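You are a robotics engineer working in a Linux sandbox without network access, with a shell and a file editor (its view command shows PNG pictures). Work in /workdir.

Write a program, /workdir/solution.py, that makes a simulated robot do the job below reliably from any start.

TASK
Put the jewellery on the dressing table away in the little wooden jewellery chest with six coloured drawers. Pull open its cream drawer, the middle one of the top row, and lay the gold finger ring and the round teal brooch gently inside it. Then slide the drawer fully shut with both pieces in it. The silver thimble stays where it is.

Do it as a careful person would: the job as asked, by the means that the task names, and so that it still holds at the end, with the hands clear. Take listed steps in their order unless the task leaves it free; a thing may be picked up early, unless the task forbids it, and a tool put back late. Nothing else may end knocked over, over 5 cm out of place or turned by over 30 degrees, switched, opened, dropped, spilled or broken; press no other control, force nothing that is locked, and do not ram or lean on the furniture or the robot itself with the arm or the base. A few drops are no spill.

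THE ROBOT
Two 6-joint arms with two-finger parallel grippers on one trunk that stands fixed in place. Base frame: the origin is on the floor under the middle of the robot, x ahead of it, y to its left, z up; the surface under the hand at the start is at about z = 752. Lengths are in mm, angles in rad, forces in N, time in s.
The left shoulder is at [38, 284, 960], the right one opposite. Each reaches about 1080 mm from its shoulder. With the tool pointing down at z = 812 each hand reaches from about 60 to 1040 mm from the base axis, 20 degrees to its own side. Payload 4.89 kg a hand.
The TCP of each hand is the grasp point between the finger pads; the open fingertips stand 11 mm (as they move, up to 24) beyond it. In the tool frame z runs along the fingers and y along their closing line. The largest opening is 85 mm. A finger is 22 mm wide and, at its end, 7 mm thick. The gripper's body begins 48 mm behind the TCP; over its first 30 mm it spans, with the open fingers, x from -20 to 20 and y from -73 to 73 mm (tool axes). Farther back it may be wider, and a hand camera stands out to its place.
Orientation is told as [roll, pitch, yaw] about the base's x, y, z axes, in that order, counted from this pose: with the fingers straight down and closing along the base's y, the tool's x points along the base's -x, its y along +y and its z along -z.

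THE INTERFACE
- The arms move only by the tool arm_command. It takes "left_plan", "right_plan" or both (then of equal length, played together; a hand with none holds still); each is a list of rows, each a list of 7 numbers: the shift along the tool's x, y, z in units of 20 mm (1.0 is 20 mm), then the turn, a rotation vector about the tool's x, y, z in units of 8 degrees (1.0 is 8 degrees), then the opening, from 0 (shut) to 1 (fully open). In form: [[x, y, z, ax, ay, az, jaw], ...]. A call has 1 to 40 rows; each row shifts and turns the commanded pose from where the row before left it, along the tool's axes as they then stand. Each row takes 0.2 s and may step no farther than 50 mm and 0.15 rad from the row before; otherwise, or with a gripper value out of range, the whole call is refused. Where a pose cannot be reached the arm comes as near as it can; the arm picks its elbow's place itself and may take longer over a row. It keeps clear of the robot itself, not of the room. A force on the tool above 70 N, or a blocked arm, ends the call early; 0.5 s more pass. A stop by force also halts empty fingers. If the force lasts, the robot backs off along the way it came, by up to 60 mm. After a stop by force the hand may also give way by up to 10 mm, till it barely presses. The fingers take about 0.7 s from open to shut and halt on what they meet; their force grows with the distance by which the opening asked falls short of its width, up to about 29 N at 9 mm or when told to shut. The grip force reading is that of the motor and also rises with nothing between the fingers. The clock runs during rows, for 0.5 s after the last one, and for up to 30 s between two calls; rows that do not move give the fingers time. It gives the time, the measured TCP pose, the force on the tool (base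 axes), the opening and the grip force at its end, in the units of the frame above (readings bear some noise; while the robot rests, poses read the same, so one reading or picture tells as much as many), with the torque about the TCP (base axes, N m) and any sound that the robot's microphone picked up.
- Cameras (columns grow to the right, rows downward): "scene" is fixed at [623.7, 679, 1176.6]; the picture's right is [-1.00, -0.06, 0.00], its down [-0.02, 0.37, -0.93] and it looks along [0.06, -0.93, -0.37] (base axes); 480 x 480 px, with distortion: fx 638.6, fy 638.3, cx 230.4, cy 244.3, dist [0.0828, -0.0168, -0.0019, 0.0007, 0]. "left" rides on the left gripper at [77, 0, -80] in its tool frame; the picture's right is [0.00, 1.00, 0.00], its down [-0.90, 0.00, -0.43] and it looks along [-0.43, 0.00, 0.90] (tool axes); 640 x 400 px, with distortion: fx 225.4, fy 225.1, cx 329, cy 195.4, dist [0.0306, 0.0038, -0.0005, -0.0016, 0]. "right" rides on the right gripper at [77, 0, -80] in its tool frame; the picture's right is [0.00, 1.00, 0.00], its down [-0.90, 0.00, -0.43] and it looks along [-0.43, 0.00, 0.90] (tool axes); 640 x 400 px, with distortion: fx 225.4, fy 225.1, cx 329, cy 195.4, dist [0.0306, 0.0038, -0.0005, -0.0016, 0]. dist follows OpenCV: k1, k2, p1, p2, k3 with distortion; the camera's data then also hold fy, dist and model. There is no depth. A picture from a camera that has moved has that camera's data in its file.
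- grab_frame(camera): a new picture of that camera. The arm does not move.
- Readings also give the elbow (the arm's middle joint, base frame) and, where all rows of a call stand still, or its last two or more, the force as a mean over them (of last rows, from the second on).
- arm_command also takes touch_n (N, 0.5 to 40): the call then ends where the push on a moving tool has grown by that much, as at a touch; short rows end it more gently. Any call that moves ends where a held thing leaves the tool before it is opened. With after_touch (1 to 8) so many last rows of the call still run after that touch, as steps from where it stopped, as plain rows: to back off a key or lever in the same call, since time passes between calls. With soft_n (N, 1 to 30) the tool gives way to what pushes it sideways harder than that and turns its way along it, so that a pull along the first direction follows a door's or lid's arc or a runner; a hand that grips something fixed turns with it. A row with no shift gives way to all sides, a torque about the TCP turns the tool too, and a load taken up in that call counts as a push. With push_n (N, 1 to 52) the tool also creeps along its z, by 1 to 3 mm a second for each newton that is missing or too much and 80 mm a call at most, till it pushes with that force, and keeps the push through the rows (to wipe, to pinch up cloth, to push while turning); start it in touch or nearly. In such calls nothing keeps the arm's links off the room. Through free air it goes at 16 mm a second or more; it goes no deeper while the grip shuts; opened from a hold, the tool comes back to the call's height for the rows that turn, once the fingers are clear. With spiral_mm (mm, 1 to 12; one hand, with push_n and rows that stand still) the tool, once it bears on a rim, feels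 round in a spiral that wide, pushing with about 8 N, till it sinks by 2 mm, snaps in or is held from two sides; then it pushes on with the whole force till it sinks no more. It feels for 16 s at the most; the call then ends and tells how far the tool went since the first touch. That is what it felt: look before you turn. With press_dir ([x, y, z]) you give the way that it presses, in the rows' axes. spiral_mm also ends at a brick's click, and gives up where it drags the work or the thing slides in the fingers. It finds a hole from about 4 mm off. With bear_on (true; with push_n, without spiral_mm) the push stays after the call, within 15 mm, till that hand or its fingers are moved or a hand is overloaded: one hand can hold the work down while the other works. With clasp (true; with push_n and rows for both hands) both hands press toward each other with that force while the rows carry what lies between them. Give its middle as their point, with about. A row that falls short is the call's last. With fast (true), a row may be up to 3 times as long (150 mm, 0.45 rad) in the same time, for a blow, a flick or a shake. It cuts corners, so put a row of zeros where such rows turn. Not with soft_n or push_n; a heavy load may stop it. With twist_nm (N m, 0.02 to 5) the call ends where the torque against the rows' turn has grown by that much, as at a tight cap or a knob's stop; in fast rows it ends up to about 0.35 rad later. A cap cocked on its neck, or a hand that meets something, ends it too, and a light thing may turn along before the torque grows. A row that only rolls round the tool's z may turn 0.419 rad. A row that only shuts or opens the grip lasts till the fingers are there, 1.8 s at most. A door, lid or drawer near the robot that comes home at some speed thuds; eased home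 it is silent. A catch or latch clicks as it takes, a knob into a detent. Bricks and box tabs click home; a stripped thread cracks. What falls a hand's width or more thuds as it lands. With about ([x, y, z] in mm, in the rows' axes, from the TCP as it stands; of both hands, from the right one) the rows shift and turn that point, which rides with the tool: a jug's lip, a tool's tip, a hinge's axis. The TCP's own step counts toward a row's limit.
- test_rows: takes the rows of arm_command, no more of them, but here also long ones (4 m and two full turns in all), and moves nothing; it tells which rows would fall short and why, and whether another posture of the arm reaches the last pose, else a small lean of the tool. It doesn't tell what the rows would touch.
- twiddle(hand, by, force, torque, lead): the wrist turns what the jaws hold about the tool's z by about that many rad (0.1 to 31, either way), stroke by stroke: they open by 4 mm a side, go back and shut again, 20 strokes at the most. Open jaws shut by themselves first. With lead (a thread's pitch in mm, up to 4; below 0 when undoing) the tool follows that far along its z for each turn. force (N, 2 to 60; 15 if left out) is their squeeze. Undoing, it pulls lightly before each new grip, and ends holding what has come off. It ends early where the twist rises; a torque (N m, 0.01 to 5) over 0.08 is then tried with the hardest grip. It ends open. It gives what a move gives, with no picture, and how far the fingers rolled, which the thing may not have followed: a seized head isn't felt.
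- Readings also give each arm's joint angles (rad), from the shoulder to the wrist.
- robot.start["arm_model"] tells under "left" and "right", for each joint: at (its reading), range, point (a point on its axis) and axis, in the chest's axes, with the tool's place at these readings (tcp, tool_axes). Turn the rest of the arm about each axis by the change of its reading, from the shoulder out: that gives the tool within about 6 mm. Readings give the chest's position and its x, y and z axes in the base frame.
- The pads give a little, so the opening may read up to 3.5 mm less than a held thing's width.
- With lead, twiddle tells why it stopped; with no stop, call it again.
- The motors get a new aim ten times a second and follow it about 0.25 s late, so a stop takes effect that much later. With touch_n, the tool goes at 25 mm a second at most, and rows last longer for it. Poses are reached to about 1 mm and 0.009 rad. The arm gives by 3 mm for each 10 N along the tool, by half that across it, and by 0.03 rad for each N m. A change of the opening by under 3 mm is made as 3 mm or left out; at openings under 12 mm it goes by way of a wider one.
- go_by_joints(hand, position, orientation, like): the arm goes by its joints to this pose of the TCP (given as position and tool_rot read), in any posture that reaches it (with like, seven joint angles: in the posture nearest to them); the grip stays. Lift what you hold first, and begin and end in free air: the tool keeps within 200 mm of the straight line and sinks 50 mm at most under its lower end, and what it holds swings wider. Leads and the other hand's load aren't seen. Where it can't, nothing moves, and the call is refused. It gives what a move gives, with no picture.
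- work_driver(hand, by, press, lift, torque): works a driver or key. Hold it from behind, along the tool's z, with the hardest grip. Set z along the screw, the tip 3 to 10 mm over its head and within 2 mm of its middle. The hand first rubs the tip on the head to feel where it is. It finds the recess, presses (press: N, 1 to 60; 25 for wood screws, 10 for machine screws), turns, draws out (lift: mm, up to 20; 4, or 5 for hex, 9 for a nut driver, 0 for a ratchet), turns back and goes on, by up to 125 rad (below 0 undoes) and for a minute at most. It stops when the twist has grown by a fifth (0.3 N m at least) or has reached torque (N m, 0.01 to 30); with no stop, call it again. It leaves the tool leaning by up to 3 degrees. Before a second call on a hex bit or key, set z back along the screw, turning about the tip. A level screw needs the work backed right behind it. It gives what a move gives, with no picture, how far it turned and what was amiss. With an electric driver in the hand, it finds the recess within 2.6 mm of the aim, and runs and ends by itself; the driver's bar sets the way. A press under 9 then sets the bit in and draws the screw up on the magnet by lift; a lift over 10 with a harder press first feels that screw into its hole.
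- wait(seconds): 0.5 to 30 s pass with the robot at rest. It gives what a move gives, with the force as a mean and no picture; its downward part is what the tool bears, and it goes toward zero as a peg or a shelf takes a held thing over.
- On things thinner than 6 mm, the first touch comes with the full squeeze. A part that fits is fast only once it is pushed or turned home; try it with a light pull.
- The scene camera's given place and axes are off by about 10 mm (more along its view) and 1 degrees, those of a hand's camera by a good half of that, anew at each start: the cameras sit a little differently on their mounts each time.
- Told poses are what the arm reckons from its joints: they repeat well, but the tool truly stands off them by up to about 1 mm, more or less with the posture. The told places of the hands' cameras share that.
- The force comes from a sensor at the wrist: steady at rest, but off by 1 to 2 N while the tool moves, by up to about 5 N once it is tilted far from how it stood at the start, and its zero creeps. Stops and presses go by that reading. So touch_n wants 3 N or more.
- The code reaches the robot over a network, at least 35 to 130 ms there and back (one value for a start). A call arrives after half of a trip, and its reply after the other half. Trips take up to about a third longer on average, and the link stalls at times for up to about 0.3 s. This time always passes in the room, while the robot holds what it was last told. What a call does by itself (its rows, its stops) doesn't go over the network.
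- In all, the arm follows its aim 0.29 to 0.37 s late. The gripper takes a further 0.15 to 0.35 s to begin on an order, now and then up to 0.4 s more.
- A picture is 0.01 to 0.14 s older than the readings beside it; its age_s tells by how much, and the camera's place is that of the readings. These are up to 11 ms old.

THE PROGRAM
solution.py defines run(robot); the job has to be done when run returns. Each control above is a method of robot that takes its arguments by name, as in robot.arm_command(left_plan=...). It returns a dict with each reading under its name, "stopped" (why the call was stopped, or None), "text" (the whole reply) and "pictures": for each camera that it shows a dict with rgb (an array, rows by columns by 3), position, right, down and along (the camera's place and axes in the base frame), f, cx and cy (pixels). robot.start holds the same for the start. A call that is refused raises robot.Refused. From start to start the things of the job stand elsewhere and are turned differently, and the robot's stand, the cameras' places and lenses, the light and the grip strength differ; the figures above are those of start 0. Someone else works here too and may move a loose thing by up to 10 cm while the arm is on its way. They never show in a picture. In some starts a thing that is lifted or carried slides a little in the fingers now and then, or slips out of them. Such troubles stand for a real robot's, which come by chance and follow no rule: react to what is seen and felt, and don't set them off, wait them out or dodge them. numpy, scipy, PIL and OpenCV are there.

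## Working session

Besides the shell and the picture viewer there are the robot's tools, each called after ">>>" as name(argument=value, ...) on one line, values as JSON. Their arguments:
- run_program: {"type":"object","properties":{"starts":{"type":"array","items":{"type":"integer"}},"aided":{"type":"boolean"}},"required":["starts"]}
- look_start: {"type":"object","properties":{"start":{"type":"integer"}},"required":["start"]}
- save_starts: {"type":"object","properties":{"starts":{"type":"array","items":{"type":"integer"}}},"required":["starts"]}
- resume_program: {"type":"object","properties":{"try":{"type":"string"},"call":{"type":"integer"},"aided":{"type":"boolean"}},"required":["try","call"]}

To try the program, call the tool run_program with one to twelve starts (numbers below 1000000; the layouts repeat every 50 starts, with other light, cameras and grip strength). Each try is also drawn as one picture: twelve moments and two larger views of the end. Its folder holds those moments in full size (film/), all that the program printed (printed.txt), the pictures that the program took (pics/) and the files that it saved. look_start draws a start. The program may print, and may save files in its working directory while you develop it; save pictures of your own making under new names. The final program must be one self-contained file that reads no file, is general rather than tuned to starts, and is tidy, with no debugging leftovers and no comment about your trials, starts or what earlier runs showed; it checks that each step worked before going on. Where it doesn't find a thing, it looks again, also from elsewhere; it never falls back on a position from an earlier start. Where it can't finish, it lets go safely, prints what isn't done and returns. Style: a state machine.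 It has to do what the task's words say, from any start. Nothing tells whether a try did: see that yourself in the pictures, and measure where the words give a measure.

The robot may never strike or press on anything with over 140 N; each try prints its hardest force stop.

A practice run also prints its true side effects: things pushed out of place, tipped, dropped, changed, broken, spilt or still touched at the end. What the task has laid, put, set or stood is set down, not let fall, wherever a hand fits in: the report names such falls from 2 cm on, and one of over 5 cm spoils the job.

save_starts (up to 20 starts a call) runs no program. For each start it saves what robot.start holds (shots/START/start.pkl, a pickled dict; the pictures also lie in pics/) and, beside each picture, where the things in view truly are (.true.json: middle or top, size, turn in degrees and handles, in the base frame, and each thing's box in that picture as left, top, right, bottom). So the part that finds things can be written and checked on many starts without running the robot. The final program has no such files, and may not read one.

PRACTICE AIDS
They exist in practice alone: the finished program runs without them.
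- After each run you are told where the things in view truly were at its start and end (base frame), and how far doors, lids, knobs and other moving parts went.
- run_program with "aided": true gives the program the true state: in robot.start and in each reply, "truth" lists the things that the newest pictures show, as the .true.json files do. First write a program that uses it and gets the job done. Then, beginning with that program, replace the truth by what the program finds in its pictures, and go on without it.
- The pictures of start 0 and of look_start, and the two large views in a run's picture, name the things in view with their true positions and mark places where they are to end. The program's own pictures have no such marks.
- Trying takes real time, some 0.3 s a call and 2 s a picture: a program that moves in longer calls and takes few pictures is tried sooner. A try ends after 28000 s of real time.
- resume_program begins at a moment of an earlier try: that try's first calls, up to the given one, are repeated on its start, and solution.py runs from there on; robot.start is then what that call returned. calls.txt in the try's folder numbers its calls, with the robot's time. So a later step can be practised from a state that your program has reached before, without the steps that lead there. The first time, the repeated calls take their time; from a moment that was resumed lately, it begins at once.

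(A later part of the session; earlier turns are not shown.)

```bash
cd /workdir; cat build.sh; wc -l parts/*.py debug_part.py; head -c 5000 runs/024_start28/dbg.txt
```

```text
#!/bin/bash
cd /workdir; cat parts/*.py > solution.py; [ "$1" = final ] || cat debug_part.py >> solution.py; python3 -m py_compile solution.py && wc -l solution.py
  130 parts/1_head.py
  213 parts/2_chest.py
  117 parts/3_pieces.py
  210 parts/4_plan.py
  566 parts/5_job.py
   40 debug_part.py
 1276 total
STATE find_chest  call 1
   mv l 1.5 1  [487.5, 276.2, 1087.0, -0.0, 0.0] F [0.3, 0.1, -0.4] w 85.3 g 0.1  
   mv r 2.6 2  [642.0, -263.3, 1087.2, 0.0, 0.0] F [-0.1, 0.4, -0.1] w 85.3 g 0.0  
  spot [869.35, 204.42, 753.6, 0.01] 4.4
  look 0
  spot [844.77, 172.75, 752.0, 0.0] 4.0
STATE take_posts  call 4
   mv l 5.7 3  [-446.8, 97.0, 337.5, -0.1, 0.2] F [0.2, -0.1, 0.3] w 85.3 g 0.0  
STATE calibrate  call 5
   mv r 8.8 12  [-170.6, -89.5, 269.4, 0.0, -0.0] F [0.1, 0.3, 0.4] w 85.3 g 0.1  
  look 1
  spot [841.4, 166.12, 754.4, -0.0] 2.7
   mv r 10.9 6  [-130.2, -0.3, 151.1, -0.1, 25.6] F [1.2, 0.1, 0.6] w 85.3 g 0.0  
  look 2
   mv r 13.5 9  [-130.3, 30.5, 188.6, -28.7, 9.8] F [0.1, 0.0, 0.0] w 85.3 g 0.1  
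  look 3
   mv r 17.3 15  [-130.0, -119.9, 175.5, 40.4, 5.7] F [0.6, 0.7, 0.3] w 85.3 g 0.0  
  look 4
  fit [837.0, 170.0, 748.6] -0.7 316 [0.7, 3.5, -14.1] [0.83, 0.63, 0.33]
STATE search  call 13
   mv r 20.4 10  [-119.5, -110.3, 175.0, -0.3, -0.1] F [0.2, 0.5, 0.0] w 85.3 g 0.1  
  look 5
  find ring 0.187 [737.2, -156.0, 750.6] [-95.9, -327.1, 2.0]
  find brooch 0.999 [692.1, -25.0, 750.6] [-142.5, -196.7, 2.0]
  small [[683.0, -150.0], [690.0, -22.0]]
STATE open_drawer  call 15
   mv r 23.0 5  [-39.8, -0.1, 162.4, 0.0, 17.6] F [0.8, 0.5, 0.4] w 85.3 g 0.1  
  look 6
  fit [837.9, 170.0, 748.6] -0.6 75
   mv r 24.8 1  [-40.5, -0.2, 162.4, 0.0, 17.7] F [0.5, 0.4, -0.2] w 40.1 g 0.0  
   mv r 25.9 2  [-31.1, -0.3, 140.9, -0.1, 18.4] F [0.7, 0.3, 0.3] w 40.1 g 0.1  
   mv r 28.2 8 {'touch_n': 5} [-22.0, 0.4, 110.4, 0.1, 17.7] F [0.9, 0.4, -0.1] w 40.1 g 0.0  
   mv r 29.6 1  [-22.0, 0.3, 110.4, 0.1, 17.7] F [0.6, -0.4, 0.2] w 13.9 g 35.4  
   mv r 33.9 18 {'soft_n': 5} [-109.1, -0.9, 110.2, 0.1, 18.6] F [1.6, -2.5, -0.2] w 13.9 g 35.2  
   mv r 37.4 14 {'soft_n': 5} [-119.4, -0.4, 110.0, -0.1, 18.5] F [1.4, 0.7, -0.4] w 13.6 g 36.5  
   mv r 39.3 1  [-119.4, -0.3, 110.0, 0.1, 18.2] F [1.2, 0.5, -0.1] w 39.4 g 0.2  
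   mv r 40.6 3  [-133.8, -1.0, 153.2, 0.1, 18.4] F [0.8, -0.2, -0.6] w 39.4 g 0.1  
   mv r 41.8 3  [-59.9, 0.4, 184.9, 0.1, 13.7] F [1.2, 0.4, -0.5] w 39.4 g 0.0  
   mv r 43.5 1  [-59.8, 0.3, 184.6, 0.1, 13.7] F [0.5, 0.3, -0.4] w 85.3 g 0.0  
  look 7
  fit [834.7, 170.9, 748.6] -2.2 37
  spot [840.86, 169.31, 752.0, 0.0] 2.1
  fit [834.7, 170.9, 748.6] -2.2 38
  drawer [93.0, 0.31]
STATE pick ring call 28
   mv r 45.9 1  [-56.5, -2.1, 184.7, 1.7, 13.7] F [0.7, 0.2, -0.2] w 35.7 g 0.0  
   mv r 48.9 12  [-84.8, -330.3, 67.2, -28.3, 0.2] F [-0.5, 0.7, 0.1] w 35.7 g 0.0  
  look 8
  find ring 0.227 [739.1, -157.1, 750.6] [-82.9, -331.4, 2.0]
  small [[684.0, -149.0]]
   mv r 50.4 3  [-82.9, -330.7, 38.3, -28.8, -0.3] F [0.3, 0.3, 0.3] w 35.7 g 0.1  
   mv r 51.3 1  [-83.3, -331.3, 38.4, -28.3, 0.2] F [-0.3, 0.2, 0.3] w 35.7 g 0.0  
   mv r 52.6 3 {'touch_n': 4} [-82.4, -332.0, 29.5, -28.3, 0.1] F [-0.4, 1.0, 0.2] w 35.7 g 0.1  
   mv r 54.1 10 {'touch_n': 3} [-83.2, -331.1, 26.2, -28.8, 0.1] F [-0.4, 0.3, 1.1] w 35.7 g 0.1  touch
   mv r 56.0 6  [-82.8, -331.5, 71.4, -28.8, -0.4] F [-0.4, 0.4, -0.4] w 35.7 g 0.2  
STATE pick ring call 36
   mv r 57.3 1  [-82.7, -331.5, 71.2, -28.8, -0.4] F [0.1, 0.2, -0.6] w 35.7 g 0.1  
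   mv r 58.2 1  [-82.7, -331.2, 67.4, -28.3, 0.1] F [0.5, 0.2, 0.6] w 35.7 g 0.0  
  look 9
  find ring 0.206 [739.3, -157.4, 750.6] [-82.6, -331.7, 2.0]
  small [[684.0, -149.0]]
   mv r 59.7 3  [-83.1, -332.5, 38.7, -28.3, 0.1] F [0.1, 0.9, 0.2] w 35.7 g 0.1  
   mv r 60.5 1  [-82.4, -331.7, 39.0, -28.8, 0.1] F [-0.2, 0.4, -0.2] w 35.7 g 0.1  
   mv r 61.8 3 {'touch_n': 4} [-83.1, -331.2, 29.1, -28.3, 0.1] F [-0.4, 0.3, 0.7] w 35.7 g 0.0  
   mv r 63.5 10 {'touch_n': 3} [-82.2, -331.7, 26.2, -28.3, 0.1] F [-0.2, 0.1, 0.2] w 35.7 g 0.1  touch
   mv r 65.4 6  [-82.2, -331.4, 71.2, -28.3, 0.1] F [0.0, 0.9, -0.2] w 35.7 g 0.0  
STATE pick ring call 44
   mv r 66.6 1  [-82.2, -331.4, 71.1, -28.3, 0.1] F [0.0, 0.4, 0.1] w 35.7 g 0.1  
   mv r 67.5 1  [-82.3, -331.5, 67.8, -28.8, -0.4] F [-0.3, 0.4, 0.0] w 35.7 g 0.1  
  look 10
  find ring 0.226 [739.2, -157.4, 750.6] [-82.7, -331.8, 2.0]
  small [[684.0, -149.0]]
   mv r 69.0 3  [-83.0, -332.4, 38.1, -28.3, 0.1] F [-0.4, 0.4, 0.6] w 35.7 g 0.1  
   mv r 69.9 1  [-82.2, -331.4, 39.4, -28.3, 0.1] F [-0.1, 0.2, 0.2] w 35.7 g 0.1  
   mv r 70.8 1  [-83.3, -331.0, 38.5, -28.8, 0.1] F [0.2, 0.2, 0.0] w 35.7 g 0.0  
   mv r 71.6 1  [-82.9, -332.6, 39.1, -28.3, -0.3] F [-0.1, 0.3, -0.4] w 35.7 g 0.1  
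   mv r 72.9 3 {'touch_n': 4} [-82.5, -331.6, 29.1, -28.3, 0.2] F [-0.2, 0.1, -0.1] w 35.7 g 0.0  
   mv r 74.5 10 {'touch_n': 3} [-82.4, -331.6, 26.1, -28.8, 0.2] F [-0.2, 0.5, 0.7] w 35.7 g 0.1  touch
   mv r 76.4 6  [-82.6, -331.2, 71.3, -28.8, 0.2] F [0.0, 0.3, -0.5] w 35.7 g 0.1  
STATE pick ring call 54
   mv r 77.6 1  [-82.5, -331.2, 71.0, -28.8, 0.2] F [-0.2, 0.2, -0.4] w 35.7 g 0.1  
   mv r 78.5 1  [-82.5, -331.7, 68.1, -28.3, -0.3] F [-0.1, 0.6, 0.3] w 35.7 g 0.1  
  look 11
  find ring 0.208 [739.3, -157.2, 750.6] [-82.7, 
```

```bash
cd /workdir; cat parts/1_head.py parts/2_chest.py
```

```text
"""Put the ring and the brooch away in the cream drawer of the jewellery chest.

Lengths are in mm and angles in rad. A tool pose is [x, y, z, yaw, tilt] in the base frame; with a
positive tilt the fingers point ahead of the hand. The chest's own frame has its origin on the table
under the middle of the shut drawer fronts, a pointing into the chest, b to the left and z up.
"""
import itertools
from collections import Counter, namedtuple

import cv2
import numpy as np
from scipy.ndimage import map_coordinates
from scipy.optimize import least_squares
from scipy.spatial.transform import Rotation

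TABLE_Z = 752.0

# The chest, in its own frame.
FRONT_HALF = np.array([3.0, 38.0, 26.3])
FRONTS = {"teal": (85, 96), "pink": (-85, 96), "yellow": (85, 34), "blue": (0, 34), "green": (-85, 34)}
CARCASS = ((7, -130, 0), (148, 130, 130))
KNOB_Z, KNOB_LENGTH, KNOB_WIDTH = 96.0, 22.0, 14.0
DRAWER_FLOOR, DRAWER_RIM = 72.0, 109.0
PULL = 98.0                 # how far the drawer is pulled out
SHUT, OPEN = 1.5, 92.0      # how far it stands out at most when shut, and at least when open

# What the arms keep out of, with a margin, in the frame of the chest as first found.
KEEP_OUT = np.array([((156, -2000, -800), (600, 2000, 2000)),    # wall
                     ((-415, 205, -800), (600, 2000, 2000)),     # wardrobe
                     ((-10, -530, 0), (160, -285, 268)),         # mirror
                     ((-25, -480, 0), (160, -330, 20)),          # mirror's foot
                     ((60, -278, 0), (160, -192, 105))], float)  # bottle
TABLE = np.array([((-250, -600, -800), (200, 220, -8)),          # its top, less what the fingertips take
                  ((-290, -600, -90), (-250, 220, -62))], float)  # the handles of its drawers
TABLE_A, TABLE_B = (-300, 150), (-600, 220)

# Hue, its tolerance (degrees) and the least saturation of each paint.
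PAINTS = {"teal": (183, 17, 0.33), "pink": (347, 19, 0.16), "yellow": (47, 8, 0.62),
          "blue": (221, 19, 0.30), "green": (112, 36, 0.22)}

Piece = namedtuple("Piece", "width height")
PIECES = {"ring": Piece(20.0, 4.0), "brooch": Piece(27.7, 10.0)}

# The gripper and its camera, in the tool frame.
FULL_OPEN = 85.0
PAD_HALF = 11.0
TOOL_DOWN = np.diag([-1.0, 1.0, -1.0])
CAMERA_AT = np.array([77.0, 0.0, -80.0])
CAMERA_AXES = np.array([[0.0, 1.0, 0.0], [-0.903, 0.0, -0.4297], [-0.4297, 0.0, 0.903]])

# Openings beyond a thing's width, and distances for the ways in and out.
KNOB_OPENING, GRASP_PLAY, RELEASE_PLAY = 40.0, 16.0, 6.0
HOVER, ENTRY, DRAWER_ENTRY, CARRY = 45.0, 150.0, 48.0, 30.0
LEAST_GAP = 4.0
SPACING = 32.0

# Turning the brooch over: the hand's lean when it takes it and when it lets go, and how near the table's edge.
TAKE_LEAN, GIVE_LEAN = np.radians(55), np.radians(70)
TURNING_A = -158.0

UP = np.array([0.0, 0.0, 1.0])


class CannotFinish(Exception):
    """The job cannot be carried on safely."""


# ---------------------------------------------------------------- geometry

def grid(*axes):
    """All combinations of the given values, one to a row."""
    return np.stack(np.meshgrid(*axes, indexing="ij"), -1).reshape(-1, len(axes)).astype(float)


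def unit(v):
    return v / np.linalg.norm(v, axis=-1, keepdims=True)


def tool_axes(pose):
    """The tool's axes, as the columns of a matrix, for one pose or for many."""
    pose = np.asarray(pose, float)
    angles = np.stack([-pose[..., 4], pose[..., 3]], -1)
    return Rotation.from_euler("yz", angles).as_matrix() @ TOOL_DOWN


def tip_length(width):
    """How far the fingertips stand beyond the TCP at this opening."""
    return np.sqrt(57.5 ** 2 - (width / 2 - 5.5) ** 2) - 33.3


def pose_with(point, in_tool, yaw, tilt):
    """The pose that puts a point of the tool at a point of the base frame."""
    pose = np.r_[point, yaw, tilt]
    pose[:3] -= tool_axes(pose) @ in_tool
    return pose


def shifted(pose, by):
    return pose + np.r_[by, 0.0, 0.0]


class Frame:
    """A level frame: an origin and a yaw."""

    def __init__(self, x, y, z, yaw):
        self.values = np.array([x, y, z, yaw], float)
        self.origin, self.yaw = self.values[:3], yaw
        self.axes = Rotation.from_rotvec(UP * yaw).as_matrix()

    def base(self, local):
        return self.origin + np.asarray(local, float) @ self.axes.T

    def local(self, base):
        return (np.asarray(base, float) - self.origin) @ self.axes

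    def pose(self, a, b, z, yaw=0.0, tilt=0.0):
        return np.r_[self.base([a, b, z]), self.yaw + yaw, tilt]


def chest_boxes(drawer_out):
    """The chest as (low corner, high corner) boxes; the last is the tray of the cream drawer."""
    knob, (thick, wide, high) = KNOB_WIDTH / 2, FRONT_HALF
    boxes = [CARCASS]
    for a, b, z in [(0, b, z) for b, z in FRONTS.values()] + [(-drawer_out, 0, KNOB_Z)]:
        boxes.append(((a, b - wide, z - high), (a + 2 * thick, b + wide, z + high)))
        boxes.append(((a - KNOB_LENGTH, b - knob, z - knob), (a, b + knob, z + knob)))
    boxes.append(((-drawer_out, -wide, KNOB_Z - high), (CARCASS[0][0], wide, DRAWER_RIM)))
    return np.array(boxes, float)


# ---------------------------------------------------------------- seeing the chest

class View:
    """One picture with its camera. A mount is the camera's shift and turn from its told place."""

    def __init__(self, picture, mount=(0.0,) * 6, opening=FULL_OPEN):
        self.picture, self.mount, self.opening = picture, np.asarray(mount), opening
        self.position = np.asarray(picture["position"], float)
        self.axes = np.array([picture["right"], picture["down"], picture["along"]], float)
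        self.focal = np.array([picture["f"], picture.get("fy", picture["f"])])
        self.centre = np.array([picture["cx"], picture["cy"]])
        self.dist = np.asarray(picture.get("dist", np.zeros(5)), float)
        self.rgb = cv2.GaussianBlur(np.asarray(picture["rgb"], np.float32) / 255, (0, 0), 0.7)
        hue, saturation, value = cv2.split(cv2.cvtColor(self.rgb, cv2.COLOR_RGB2HSV))
        self.masks = {name: ((abs((hue - mean + 180) % 360 - 180) < spread) & (saturation > least)
                             & (value > 0.08)).astype(np.float32)
                      for name, (mean, spread, least) in PAINTS.items()}
        self.masks["finger"] = ((value < 0.2) | (saturation < 0.2) & (value < 0.5)).astype(np.float32)

    def from_tool(self, points):
        """Base coordinates of points of the tool that carries this camera."""
        return self.position + (np.asarray(points) - CAMERA_AT) @ CAMERA_AXES.T @ self.axes

    def eye(self):
        return self.position + self.mount[:3] @ self.axes

    def project(self, points, mount=None):
        mount = self.mount if mount is None else mount
        q = ((points - self.position) @ self.axes.T - mount[:3]) @ Rotation.from_rotvec(mount[3:]).as_matrix()
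        depth = np.maximum(q[..., 2], 1.0)
        x, y = np.clip(q[..., 0] / depth, -3, 3), np.clip(q[..., 1] / depth, -3, 3)
        k1, k2, p1, p2, k3 = self.dist
        r = np.minimum(x * x + y * y, 4.0)
        gain = 1 + r * (k1 + r * (k2 + r * k3))
        return self.centre + self.focal * np.stack([x * gain + 2 * p1 * x * y + p2 * (r + 2 * x * x),
                                                    y * gain + 2 * p2 * x * y + p1 * (r + 2 * y * y)], -1)

    def at_height(self, pixel, z):
        """Where a pixel's ray meets a level plane, or None."""
        flat = cv2.undistortPoints(((pixel - self.centre) / self.focal).reshape(1, 1, 2), np.eye(3), self.dist)
        ray = Rotation.from_rotvec(self.mount[3:]).apply(np.r_[flat.ravel(), 1.0]) @ self.axes
        reach = (z - self.eye()[2]) / ray[2] if ray[2] < 0 else np.inf
        return self.eye() + reach * ray if 0 < reach < 2500 else None


def sample(image, pixels, outside=0.0):
    return map_coordinates(image, [pixels[..., 1], pixels[..., 0]], order=1, cval=outside)


def front_centre(name):
    return np.array([FRONT_HALF[0], *FRONTS[name]], float)


def pattern_scores(view, frames):
    """For each row of [x, y, z, yaw]: about how many coloured fronts the picture shows in place."""
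    inside = grid([0], np.linspace(-0.85, 0.85, 6), [-0.75, -0.4, 0.75])
    around = np.r_[grid([0], [-1.25, 1.25], [-0.6, 0, 0.6]), grid([0], [-0.6, 0, 0.6], [-1.4, 1.5])]
    cos, sin = np.cos(frames[:, 3:]), np.sin(frames[:, 3:])
    total = np.zeros(len(frames))
    for name, (b, z) in FRONTS.items():
        for spots, weight in ((inside, 1.0), (around, -1.0)):
            local = spots * FRONT_HALF + [0, b, z]
            points = frames[:, None, :3] + np.stack([-sin * local[:, 1], cos * local[:, 1], 0 * cos + local[:, 2]], -1)
            total += weight * sample(view.masks[name], view.project(points)).mean(1)
    to_eye = unit(view.eye() - frames[:, :3] - UP * 65)
    facing = -(to_eye[:, 0] * cos[:, 0] + to_eye[:, 1] * sin[:, 0])
    return total * np.clip(facing / 0.3, 0, 1)


def spot_chest(view):
    """The chest's rough frame from its pattern of colours, and a score (5 at best)."""
    guesses = []
    for name, (b, z) in FRONTS.items():
        _, _, stats, centres = cv2.connectedComponentsWithStats(view.masks[name].astype(np.uint8))
        for i in 1 + np.argsort(-stats[1:, cv2.CC_STAT_AREA])[:4]:
            point = view.at_height(centres[i], TABLE_Z + z)
            if point is not None and stats[i, cv2.CC_STAT_AREA] >= 30:
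                guesses += [[point[0] + b * np.sin(yaw), point[1] - b * np.cos(yaw), TABLE_Z, yaw]
                            for yaw in np.radians(np.arange(-120, 121, 5))]
    if not guesses:
        return None, 0.0
    guesses = np.array(guesses)
    steps = grid(*[[-1, 0, 1]] * 4) * [1, 1, 0.4, 0.005]
    best, best_score = None, 0.0
    for guess in guesses[np.argsort(-pattern_scores(view, guesses))[:6]]:
        for size in (12, 12, 12, 8, 8, 8, 4, 4, 4, 2, 2):
            tries = guess + size * steps
            scores = pattern_scores(view, tries) - 0.1 * ((tries[:, 2] - TABLE_Z) / 10) ** 2
            guess = tries[scores.argmax()]
        if scores.max() > best_score:
            best, best_score = Frame(*guess), scores.max()
    return best, best_score


def box_outline(eye, centre, half, count=7):
    """Points on the outline of a box as seen from the eye, and the direction of the edge at each."""
    side = (eye - centre) / half
    points, directions = [], []
    for axis in range(3):
        i, j = [k for k in range(3) if k != axis]
        for si, sj in itertools.product((-1, 1), repeat=2):
            if half[axis] > 10 and (side[i] * si > 1) != (side[j] * sj > 1):
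                edge = np.zeros((count, 3))
                edge[:, axis], edge[:, i], edge[:, j] = np.linspace(-0.8, 0.8, count), si, sj
                points.append(centre + edge * half)
                directions.append(np.tile(np.eye(3)[axis], (count, 1)))
    return np.concatenate(points), np.concatenate(directions)


def pad_outline():
    """Points on the outline of the open finger pads, the edges' directions, and points within the pads."""
    half, tip, face = 9.8, 11.3, FULL_OPEN / 2
    rows = []
    for side in (-1, 1):
        within = (0, side * (face + 3), tip - 15)
        rows += [((x, side * face, tip), (1, 0, 0), within) for x in np.linspace(-7, 7, 4)]
        rows += [((-half, side * face, tip - z), (0, 0, 1), within) for z in np.linspace(4, 34, 6)]
        rows += [((half, side * (face + y), tip), (0, 1, 0), within) for y in (2.0, 3.2, 4.5)]
    return np.array(rows, float).transpose(1, 0, 2)


def outward_normals(view, points, directions, within, mount=None):
    pixels = view.project(points, mount)
    normals = unit((view.project(points + directions, mount) - pixels)[..., ::-1] * [1, -1] + 1e-9)
    return pixels, normals * np.sign(((pixels - view.project(within, mount)) * normals).sum(-1, keepdims=True))


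def find_edges(view, name, pixels, normals, reach):
    """Where a colour ends along each normal, within so many pixels. Gives the edges and which were found."""
    offsets = np.arange(-reach - 2, reach + 2.01, 0.5)
    lines = pixels[:, None] + offsets[:, None] * normals[:, None]
    end = np.cumsum(sample(view.masks[name], lines) - 0.5, 1).argmax(1)[:, None]
    colours = np.stack([sample(view.rgb[..., c], lines, np.nan) for c in range(3)], -1)
    slope = np.linalg.norm(np.gradient(colours, axis=1), axis=2)
    found = np.isfinite(slope).all(1) & (end[:, 0] >= 4) & (end[:, 0] < len(offsets) - 4)
    slope, index = np.nan_to_num(slope), np.arange(len(offsets))
    near = slope * (abs(index - end) <= 3)
    peak = near.max(1, keepdims=True)
    weights = np.maximum(slope - peak / 2, 0) * (abs(index - near.argmax(1)[:, None]) <= 3) + 1e-9
    return pixels + normals * (weights @ offsets / weights.sum(1))[:, None], found & (peak[:, 0] > 0.012)


def rough_mount(views):
    """The camera's shift on its mount, from where the dark finger pads stand in the pictures."""
    view = views[0]
    light = np.log(np.max([v.rgb[..., 0] for v in views], 0) + 0.05)
    points, directions, within = pad_outline()
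    points = view.from_tool(points)
    _, normals = outward_normals(view, points, view.from_tool(directions + CAMERA_AT) - view.position,
                                 view.from_tool(within), np.zeros(6))
    shifts = grid(np.arange(-18, 18.1), np.arange(-18, 18.1), np.arange(-18, 18.1, 2))
    pixels = view.project(points - (shifts @ view.axes)[:, None], np.zeros(6))
    contrast = np.clip(sample(light, pixels + 1.5 * normals) - sample(light, pixels - 1.5 * normals), -0.3, 0.7)
    return np.r_[shifts[contrast.mean(1).argmax()], 0.0, 0.0, 0.0]


def fit_chest(views, chest, mount, calibrate=False):
    """Fit the outlines of the coloured fronts; to calibrate, also the finger pads, the mount and the height.

    Gives the chest, the mount and the number of the fronts' edge points that agree with them.
    """
    values = np.r_[chest.values, mount]
    free = np.arange(10) if calibrate else np.array([0, 1, 3])
    prior = np.r_[values[:2], TABLE_Z, values[3], np.zeros(6)][free]
    spread = np.array([15, 15, 1.5, 0.05, 6, 6, 6, 0.01, 0.01, 0.01])[free]
    pads, pad_directions, pad_within = pad_outline()
    agreeing = 0
    for reach in (10, 6, 4, 3):
        frame, edges = Frame(*values[:4]), []
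        for view in views:
            outlines = []
            for name in FRONTS:
                points, directions = box_outline(frame.local(view.eye()), front_centre(name), FRONT_HALF)
                outlines.append((name, points, frame.base(points), directions @ frame.axes.T,
                                 frame.base(front_centre(name))))
            if calibrate:
                points = view.from_tool(pads)
                outlines.append(("finger", points, points, view.from_tool(pads + pad_directions) - points,
                                 view.from_tool(pad_within)))
            for name, points, *outline in outlines:
                pixels, normals = outward_normals(view, *outline, values[4:])
                seen, found = find_edges(view, name, pixels, normals, min(reach, 4) if name == "finger" else reach)
                edges.append((view, name != "finger", points[found], seen[found], normals[found]))

        def misfit(chosen):
            trial = values.copy()
            trial[free] = chosen
            place = Frame(*trial[:4])
            return [((view.project(place.base(points) if on_chest else points, trial[4:]) - seen) * normals).sum(1)
                    for view, on_chest, points, seen, normals in edges]

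        values[free] = least_squares(lambda x: np.concatenate([*misfit(x), (x - prior) / spread]), values[free],
                                     loss="soft_l1" if reach > 6 else "cauchy", f_scale=max(0.8, reach / 5),
                                     x_scale=spread, max_nfev=30).x
        agreeing = sum((abs(errors) < 1.5).sum() for errors, edge in zip(misfit(values[free]), edges) if edge[1])
    return Frame(*values[:4]), values[4:], agreeing


def measure_drawer(view, chest):
    """How far the cream drawer stands out: where the outline of its pale front fits best. Also the contrast."""
    pale = np.log(view.rgb[..., 2] + 0.04)
    hidden = finger_mask(view)
    outs, contrasts = np.arange(-4, PULL + 8, 0.5), []
    for out in outs:
        centre = np.array([FRONT_HALF[0] - out, 0, KNOB_Z])
        points, directions = box_outline(chest.local(view.eye()), centre, FRONT_HALF, 12)
        pixels, normals = outward_normals(view, chest.base(points), directions @ chest.axes.T, chest.base(centre))
        inner, outer = (sample(pale, pixels + side * normals, np.nan) for side in (-1.5, 1.5))
        step = np.nan_to_num(np.tanh(inner - outer)) * (sample(hidden, pixels, 1.0) == 0)
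        contrasts.append(step.mean())
    return outs[np.argmax(contrasts)], max(contrasts)
```

```bash
cd /workdir; cat parts/5_job.py | head -420
```

```text
# ---------------------------------------------------------------- moving

class Hand:
    """One hand: its moves, its grip and its camera."""

    def __init__(self, robot, name):
        self.robot, self.name, self.arm = robot, name, Arm(robot.start, name)
        self.reading, self.jaw, self.mount = robot.start, 1.0, np.zeros(6)

    @property
    def pose(self):
        _, pitch, yaw = self.reading[self.name + "_tool_rot"]
        return np.r_[self.reading[self.name + "_position"], yaw, -pitch]

    @property
    def width(self):
        return float(self.reading[self.name + "_grip_width"])

    @property
    def squeeze(self):
        return float(self.reading[self.name + "_gripper_force"])

    def plan(self, rows):
        return {self.name + "_plan": [[float(value) for value in row] + [self.jaw] for row in rows]}

    def command(self, rows, **options):
        """Play the rows. Gives the reason if they were cut short."""
        for first in range(0, len(rows), 40):
            self.reading = self.robot.arm_command(**self.plan(rows[first:first + 40]), **options)
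            if self.reading["stopped"]:
                break
        return self.reading["stopped"]

    def rows_to(self, poses):
        """The rows that lead through these poses, one to each."""
        position = self.pose[:3]
        axes = Rotation.from_euler("xyz", self.reading[self.name + "_tool_rot"]).as_matrix() @ TOOL_DOWN
        rows = []
        for pose in poses:
            turn = Rotation.from_matrix(axes.T @ tool_axes(pose)).as_rotvec()
            rows.append(np.r_[(pose[:3] - position) @ axes / 20, turn / np.radians(8)])
            position, axes = pose[:3], tool_axes(pose)
        return rows

    def can_reach(self, poses):
        return "fall short" not in self.robot.test_rows(**self.plan(self.rows_to(poses)))["text"]

    def move(self, goals, step=30.0, **options):
        """Go straight to a pose, or to several in turn, by rows of about this length; long rows ease in and out."""
        start, poses = self.pose, []
        for goal in np.atleast_2d(goals):
            way = goal - start
            if not poses:
                way[3] = (way[3] + np.pi) % (2 * np.pi) - np.pi
            count = int(np.ceil(max(np.linalg.norm(way[:3]) / step, abs(way[3:]).sum() / 0.09, 1)))
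            parts = np.arange(1, count + 1) / count
            if step > 5:
                parts = parts * parts * (3 - 2 * parts)
            poses += list(goal - (1 - parts[:, None]) * way)
            start = goal
        return self.command(self.rows_to(poses), **options)

    def settle(self, goal):
        """Take out what is left of the way to a pose. Tells whether the hand is there."""
        for _ in range(3):
            if np.linalg.norm((goal - self.pose)[:3]) < 0.8 or self.move(goal, 10):
                break
        return np.linalg.norm((goal - self.pose)[:3]) < 2.5

    def grip(self, opening):
        self.jaw = float(np.clip(opening / FULL_OPEN, 0, 1))
        self.command([np.zeros(6)])

    def pinch(self, width):
        """Grip lightly, by closing only just under the width felt: a hard squeeze can make a thin thing spring out."""
        opening = width - 0.9
        for _ in range(8):
            self.grip(opening)
            self.command([np.zeros(6)] * 2)
            if not width - 1.2 < self.width < width + 4:
                return False
            if 1.6 < self.squeeze < 8:
                return True
            opening = max(opening + 0.2, self.width - 0.9) if self.squeeze >= 8 else opening - 0.25
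            self.grip(self.width + 6)
        return False

    def holds(self, width):
        """Whether something like that wide is between the fingers. Slack fingers are shut to find out."""
        if self.jaw > 0 and self.squeeze < 0.5:
            self.grip(0)
        return 0.6 * width < self.width < width + 5.0

    def look(self):
        return View(self.robot.grab_frame(camera=self.name)["pictures"][self.name], self.mount, self.width)


# ---------------------------------------------------------------- the job

class Job:
    """A state machine: each state is a method that returns the next state, or None at the end."""

    VISITS = {"find_chest": 1, "take_posts": 1, "calibrate": 3, "search": 12, "open_drawer": 7, "shut_drawer": 7,
              "pick": 16, "turn_over": 6}
    VIEWPOINTS = [(-120, -110, 175, 0, 0), (-120, -270, 175, 0, 0), (-190, 30, 175, 0, 0), (-170, -180, 130, 0, 0.4),
                  (-130, -110, 175, 0.9, 0), (-170, -400, 200, 0, 0), (-60, -170, 190, -0.5, 0),
                  (-150, 70, 175, -0.8, 0)]

    def __init__(self, robot):
        self.robot = robot
        self.hands = [Hand(robot, name) for name in ("left", "right")]
        self.hand = self.planner = self.chest = None
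        self.drawer_out = 0.0
        self.on_table = {}      # piece -> where it lies, in the base frame
        self.in_drawer = {}     # piece -> how far behind the drawer's face it lies
        self.others = []        # other small things on the table
        self.mistaken = []      # places that looked like a piece from afar only, or are out of reach
        self.face_down = {}     # piece -> whether it was last seen lying on its face
        self.piece = None       # the piece being dealt with
        self.to_aside = False   # whether it is only to be moved to a better place on the table
        self.held = None        # while a piece is held: its place in the tool frame and the tilt it was taken at
        self.visits = Counter()

    def run(self):
        state = self.find_chest
        while state:
            if not self.may_try(state.__name__, self.VISITS.get(state.__name__, 80)):
                raise CannotFinish(f"the step '{state.__name__}' keeps failing")
            state = state()

    # -- helpers

    def may_try(self, what, times):
        """Count an attempt, and tell whether it is within the number allowed."""
        self.visits[what] += 1
        return self.visits[what] <= times

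    def obstacles(self, drawer_out=None, but=None):
        """The chest and the small things on the table, as (frame, boxes) pairs."""
        found = [(self.chest, chest_boxes(self.drawer_out if drawer_out is None else drawer_out))]
        small = [(point, 10, 22) for point in self.others]
        small += [(point, PIECES[name].width / 2, PIECES[name].height)
                  for name, point in self.on_table.items() if name != but]
        for point, radius, height in small:
            found.append((Frame(*point[:2], self.chest.origin[2], self.chest.yaw),
                          np.array([[(-radius, -radius, 0), (radius, radius, height)]], float)))
        return found

    def travel(self, goal, step=30.0):
        """Go to a pose by a clear way. Tells whether the hand got there."""
        way = self.planner.route(self.hand.pose, goal, self.hand.width, *self.obstacles(but=self.piece),
                                 low=bool(self.held))
        return not self.hand.move(way, step) and np.linalg.norm((goal - self.hand.pose)[:3]) < 8

    def look_from(self, a, b, z, yaw=0.0, tilt=0.0):
        """A picture from a pose in the chest's frame, or from here if that is not clear. Empty jaws are opened."""
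        pose = self.planner.viewpoint(self.chest.pose(a, b, z, yaw, tilt))
        if self.planner.gaps(pose, FULL_OPEN, *self.obstacles())[0] > LEAST_GAP:
            self.travel(pose)
            if self.hand.width < FULL_OPEN - 3 and not self.held:
                self.hand.grip(FULL_OPEN)
        return self.hand.look()

    def follow_chest(self, view):
        """Bring the chest's place up to date from a picture. Tells whether the picture showed it."""
        chest, _, agreeing = fit_chest([view], self.chest, self.hand.mount)
        if agreeing < 60:
            rough, score = spot_chest(view)
            if score > 1.5:
                moved, _, count = fit_chest([view], Frame(*rough.origin[:2], self.chest.origin[2], rough.yaw),
                                            self.hand.mount)
                if count > agreeing + 10:
                    chest, agreeing = moved, count
        if agreeing >= 30:
            self.chest = chest
        return agreeing >= 30

    def check_drawer(self):
        """Look at the chest, from more than one place if need be, and note how far the drawer stands out."""
        for spot in ((-60, 0, 185, 0, 0.1), (-110, 0, 185, 0, 0.2), (-170, -40, 240, 0, 0)):
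            view = self.look_from(*spot)
            if self.follow_chest(view):
                out, contrast = measure_drawer(view, self.chest)
                if contrast > 0.15:
                    self.drawer_out = out
                    return
        raise CannotFinish("the chest's drawer cannot be made out")

    def table_view(self, view, a_range=TABLE_A, b_range=TABLE_B):
        hidden = np.maximum(finger_mask(view), chest_mask(view, self.chest, self.drawer_out))
        return TopView(view, self.planner.room, a_range, b_range, 2.0, hidden)

    def note_piece(self, name, seen):
        self.on_table[name], self.face_down[name] = np.r_[seen.point[:2], self.chest.origin[2]], seen.face_down

    def note_others(self, top):
        for point in top.small_things():
            self.others = [known for known in self.others if np.linalg.norm(known - point) > 25] + [point]
        self.others = [point for point in self.others
                       if all(np.linalg.norm(point - place) > 20 for place in self.on_table.values())]

    def look_in_drawer(self, names):
        """Look into the open drawer and note which of these pieces lie there."""
        for spot in ((-5, 0, 175), (-45, 0, 165), (-25, -35, 175, 0.5)):
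            view = self.look_from(*spot)
            self.follow_chest(view)
            top = TopView(view, self.chest, (6 - self.drawer_out, 25), (-38, 39), DRAWER_FLOOR + 2,
                          np.maximum(finger_mask(view), chest_mask(view, self.chest, None)))
            for name in names:
                seen = top.find(name, on_wood=False)
                if seen:
                    self.in_drawer[name] = self.chest.local(seen.point)[0] + self.drawer_out
            names = [name for name in names if name not in self.in_drawer]
            if not names:
                return

    def plan_grasp(self, name, drawer_out=None):
        return self.planner.grasp(self.on_table[name], PIECES[name], *self.obstacles(drawer_out, but=name))

    def slide_drawer(self, to):
        """Take the knob, slide the drawer to stand out so far, let go and look at the result."""
        hand = self.hand
        if self.travel(backed_off(self.planner.knob(self.chest, self.drawer_out).pose, 55)):
            if self.follow_chest(hand.look()):
                grip = self.planner.knob(self.chest, self.drawer_out).pose
                hand.grip(KNOB_OPENING)
                if self.travel(backed_off(grip, 32), 15) and hand.settle(backed_off(grip, 32)):
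                    hand.move(grip, 4, touch_n=5)
                    if np.linalg.norm((hand.pose - grip)[:3]) < 5:
                        hand.grip(0)
                        if hand.holds(KNOB_WIDTH):
                            self.guide_drawer(to)
                        hand.grip(KNOB_OPENING)
                    hand.move(backed_off(hand.pose, 45), 15)
        self.check_drawer()

    def guide_drawer(self, to):
        """Move the held knob along the runner, slowly over the last stretch."""
        start, inward = self.hand.pose, self.chest.axes[:, 0]
        way = self.drawer_out - to
        if abs(way) > 20:
            self.hand.move(shifted(start, inward * (way - 12 * np.sign(way))), 5, soft_n=5)
        left = way - (self.hand.pose - start)[:3] @ inward
        self.hand.move(shifted(self.hand.pose, inward * left), 0.8, soft_n=5)
        self.drawer_out = max(self.drawer_out - (self.hand.pose - start)[:3] @ inward, 0.0)

    def close_look(self):
        """Hover over the piece and look again. Gives the grasp, or None if things are not as they were known."""
        hand, name, piece = self.hand, self.piece, PIECES[self.piece]
        grasp = self.plan_grasp(name).pose
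        opening, expected, face_down = piece.width + GRASP_PLAY, self.on_table[name], self.face_down[name]
        hand.grip(opening)
        if not self.travel(backed_off(grasp, HOVER)):
            self.planner.failed.append(grasp)
            return None
        a, b, _ = self.planner.room.local(expected).round()
        top = self.table_view(hand.look(), (a - 130, a + 130), (b - 130, b + 130))
        seen = top.find(name)
        if not seen:
            self.mistaken.append(self.on_table.pop(name))
            return None
        self.note_piece(name, seen)
        self.note_others(top)
        off = self.on_table[name] - expected
        gap = self.planner.approach_gaps(shifted(grasp, off), opening, HOVER, *self.obstacles(but=name))[0]
        if np.linalg.norm(off) > 6 or gap < LEAST_GAP / 2 or seen.face_down != face_down:
            return None
        return shifted(grasp, off)

    def grab(self, grasp):
        """Feel for the table with the fingers astride the piece, then grip. Tells whether it is held."""
        hand, name, piece = self.hand, self.piece, PIECES[self.piece]
        opening = piece.width + GRASP_PLAY
        hand.move(shifted(grasp, UP * 16), 10)
        hand.settle(shifted(grasp, UP * 16))
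        hand.move(shifted(grasp, UP * 6), 4, touch_n=4)
        touched = hand.pose[2] < grasp[2] + 8 and hand.move(shifted(grasp, UP * -5), 1.2, touch_n=3)
        level = hand.pose[2] - grasp[2]
        if not touched or level > 2.7:
            return False
        # The fingertips reach farther as they close; they are to end up just bearing on the table.
        hand.move(shifted(backed_off(hand.pose, tip_length(piece.width) - tip_length(opening)), UP * -0.7), 2)
        if not hand.pinch(piece.width):
            hand.grip(opening)
            return False
        held_at = (self.on_table.pop(name) + UP * level - hand.pose[:3]) @ tool_axes(hand.pose) * [1, 0, 1]
        self.held = held_at, hand.pose[4]
        return True

    def set_down(self, pose):
        """Lower the held piece till it rests, let go and withdraw. Tells whether it was let go in place."""
        hand, width = self.hand, PIECES[self.piece].width
        above = np.r_[hand.pose[:3], pose[3:]]
        hand.move(shifted(pose, UP * 8), 4, touch_n=4)
        touched = (hand.holds(width) and hand.pose[2] < pose[2] + 12
                   and hand.move(shifted(pose, UP * -9), 0.8, touch_n=3))
        placed = touched and hand.pose[2] < pose[2] + 9
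        if placed:
            hand.grip(max(hand.width, width) + RELEASE_PLAY)
            self.held = None
        hand.move(above, 10)
        return placed

    def needs_turning(self, name):
        return self.face_down[name] and self.visits["turn_over"] < 4 and self.visits["making room to turn"] < 4

    def turning(self, name):
        """The poses for turning the piece over where it lies, or None if that cannot be done there."""
        point = self.on_table[name]
        if self.planner.room.local(point)[0] > TURNING_A - 10:
            for _, poses in self.planner.turnings(point, *self.obstacles(but=name)):
                if self.hand.can_reach([np.r_[poses[1, :4], 0.0], *poses]):
                    return poses
        return None

    def drawer_spot(self):
        """Where to lay the held piece: the first one deep enough to leave room, the second apart from it."""
        spots = self.planner.drawer_spots(self.chest, self.drawer_out, PIECES[self.piece], *self.held)
        if not spots:
            raise CannotFinish("the hand cannot reach into the drawer")
        taken = np.array(list(self.in_drawer.values())) - self.drawer_out
        if len(taken):
            a = max(spots, key=lambda a: min(abs(a - taken).min(), SPACING) - 5 * abs(spots[a][4]) - 0.01 * a)
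        else:
            a = min(spots, key=lambda a: abs(a - min(spots) - SPACING - 4))
        return spots[a]

    def carry_over_drawer(self):
        return (self.hand.holds(PIECES[self.piece].width)
                and self.travel(backed_off(self.drawer_spot(), DRAWER_ENTRY), 18))

    def drawer_is_as_known(self, view):
        """Bring the chest's place up to date, and tell whether the picture shows the drawer where it was."""
        before = self.chest
        self.follow_chest(view)
        out, contrast = measure_drawer(view, self.chest)
        return (contrast > 0.25 and abs(out - self.drawer_out) < 4
                and np.linalg.norm(self.chest.origin - before.origin) < 8)

    def retry_or_lost(self, state):
        """The state to go on with when a piece could not be set down."""
        if not self.hand.holds(PIECES[self.piece].width):
            return self.lost
        if not self.may_try("setting down again", 5):
            raise CannotFinish(f"the {self.piece} cannot be set down")
        return state

    # -- states

    def find_chest(self):
        """Lift both hands clear, then find the chest by its colours, turning the hands to look where needed."""
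        for hand in self.hands:
            hand.move(np.r_[hand.pose[:2], max(hand.pose[2], TABLE_Z + 335), hand.pose[3:]])
        hint, score = spot_chest(View(self.robot.grab_frame(camera="scene")["pictures"]["scene"]))
        best = Plan(min(score, 2.5), hint)
        for sweep in (None, 0.0, -0.6, 0.6):
            for hand in self.hands:
                if sweep is not None:
                    toward = best.pose.origin - hand.pose[:3] if best.score > 1.5 else [1, 0]
                    hand.move(np.r_[hand.pose[:3], np.clip(np.arctan2(toward[1], toward[0]) + sweep, -1.3, 1.3), 0])
                view = hand.look()
                view.mount = rough_mount([view])
                chest, score = spot_chest(view)
                best = max(best, Plan(score, chest), key=lambda plan: plan.score)
                if best.score > 2.7:
                    break
            if best.score > 2.7:
                break
        if best.score < 2.0:
            raise CannotFinish("the jewellery chest was not found")
        self.chest = Frame(*best.pose.origin[:2], TABLE_Z, best.pose.yaw)
        return self.take_posts

    def take_posts(self):
        """Choose the arm that has the most room for the job, and park the other one."""
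        chest = self.chest
        over_table = [chest.pose(a, b, z) for a, b, z in grid([-210, -70], [-330, -40], [25, 250])]

        def room_for(hand):
            planner = Planner(hand.arm, chest)
            spots = planner.drawer_spots(chest, PULL, PIECES["ring"], np.array([0, 0, tip_length(20)]), 0.0)
            table = planner.gaps([planner.viewpoint(pose) for pose in over_table], 40).min()
            return min(planner.knob(chest, 0).score, 70) + min(table, 30) + 1.5 * len(spots)

        self.hand, idle = sorted(self.hands, key=room_for, reverse=True)
        self.planner = Planner(self.hand.arm, chest)
        poses = [self.planner.viewpoint(pose) for pose in over_table + [chest.pose(-130, 0, 180, 0, 0.4)]]
        poses += [self.planner.knob(chest, out).pose for out in (0, PULL)] + [self.hand.pose]
        swept = self.hand.arm.balls(poses, FULL_OPEN)[0].reshape(-1, 4)
        idle.move(Planner(idle.arm, chest).parking(idle.pose, swept))
        return self.calibrate

    def calibrate(self):
        """Fix the chest's place and the camera's mount from several sides."""
        views = [self.look_from(-170, -90, 270)]
        views[0].mount = rough_mount(views)
        rough, score = spot_chest(views[0])
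        if score > 2.0:
            self.chest = self.planner.room = Frame(*rough.origin[:2], TABLE_Z, rough.yaw)
        views += [self.look_from(*spot) for spot in ((-130, 0, 150, 0, 0.45), (-130, 30, 190, -0.5, 0.1),
                                                     (-130, -120, 175, 0.7, 0.1))]
        chest, mount, agreeing = fit_chest(views, self.chest, rough_mount(views), calibrate=True)
        if agreeing < 200:
            return self.calibrate
        self.chest = self.planner.room = chest
        self.hand.mount = mount
        return self.search

    def search(self):
        """Look for the pieces whose place is not known: on the table, and in the drawer if it is open."""
        def missing():
            return [name for name in PIECES if name not in self.on_table and name not in self.in_drawer]

        for count, spot in enumerate(self.VIEWPOINTS):
            top = self.table_view(self.look_from(*spot))
            for name in missing():
                seen = top.find(name, self.mistaken)
                if seen:
                    self.note_piece(name, seen)
            self.note_others(top)
```

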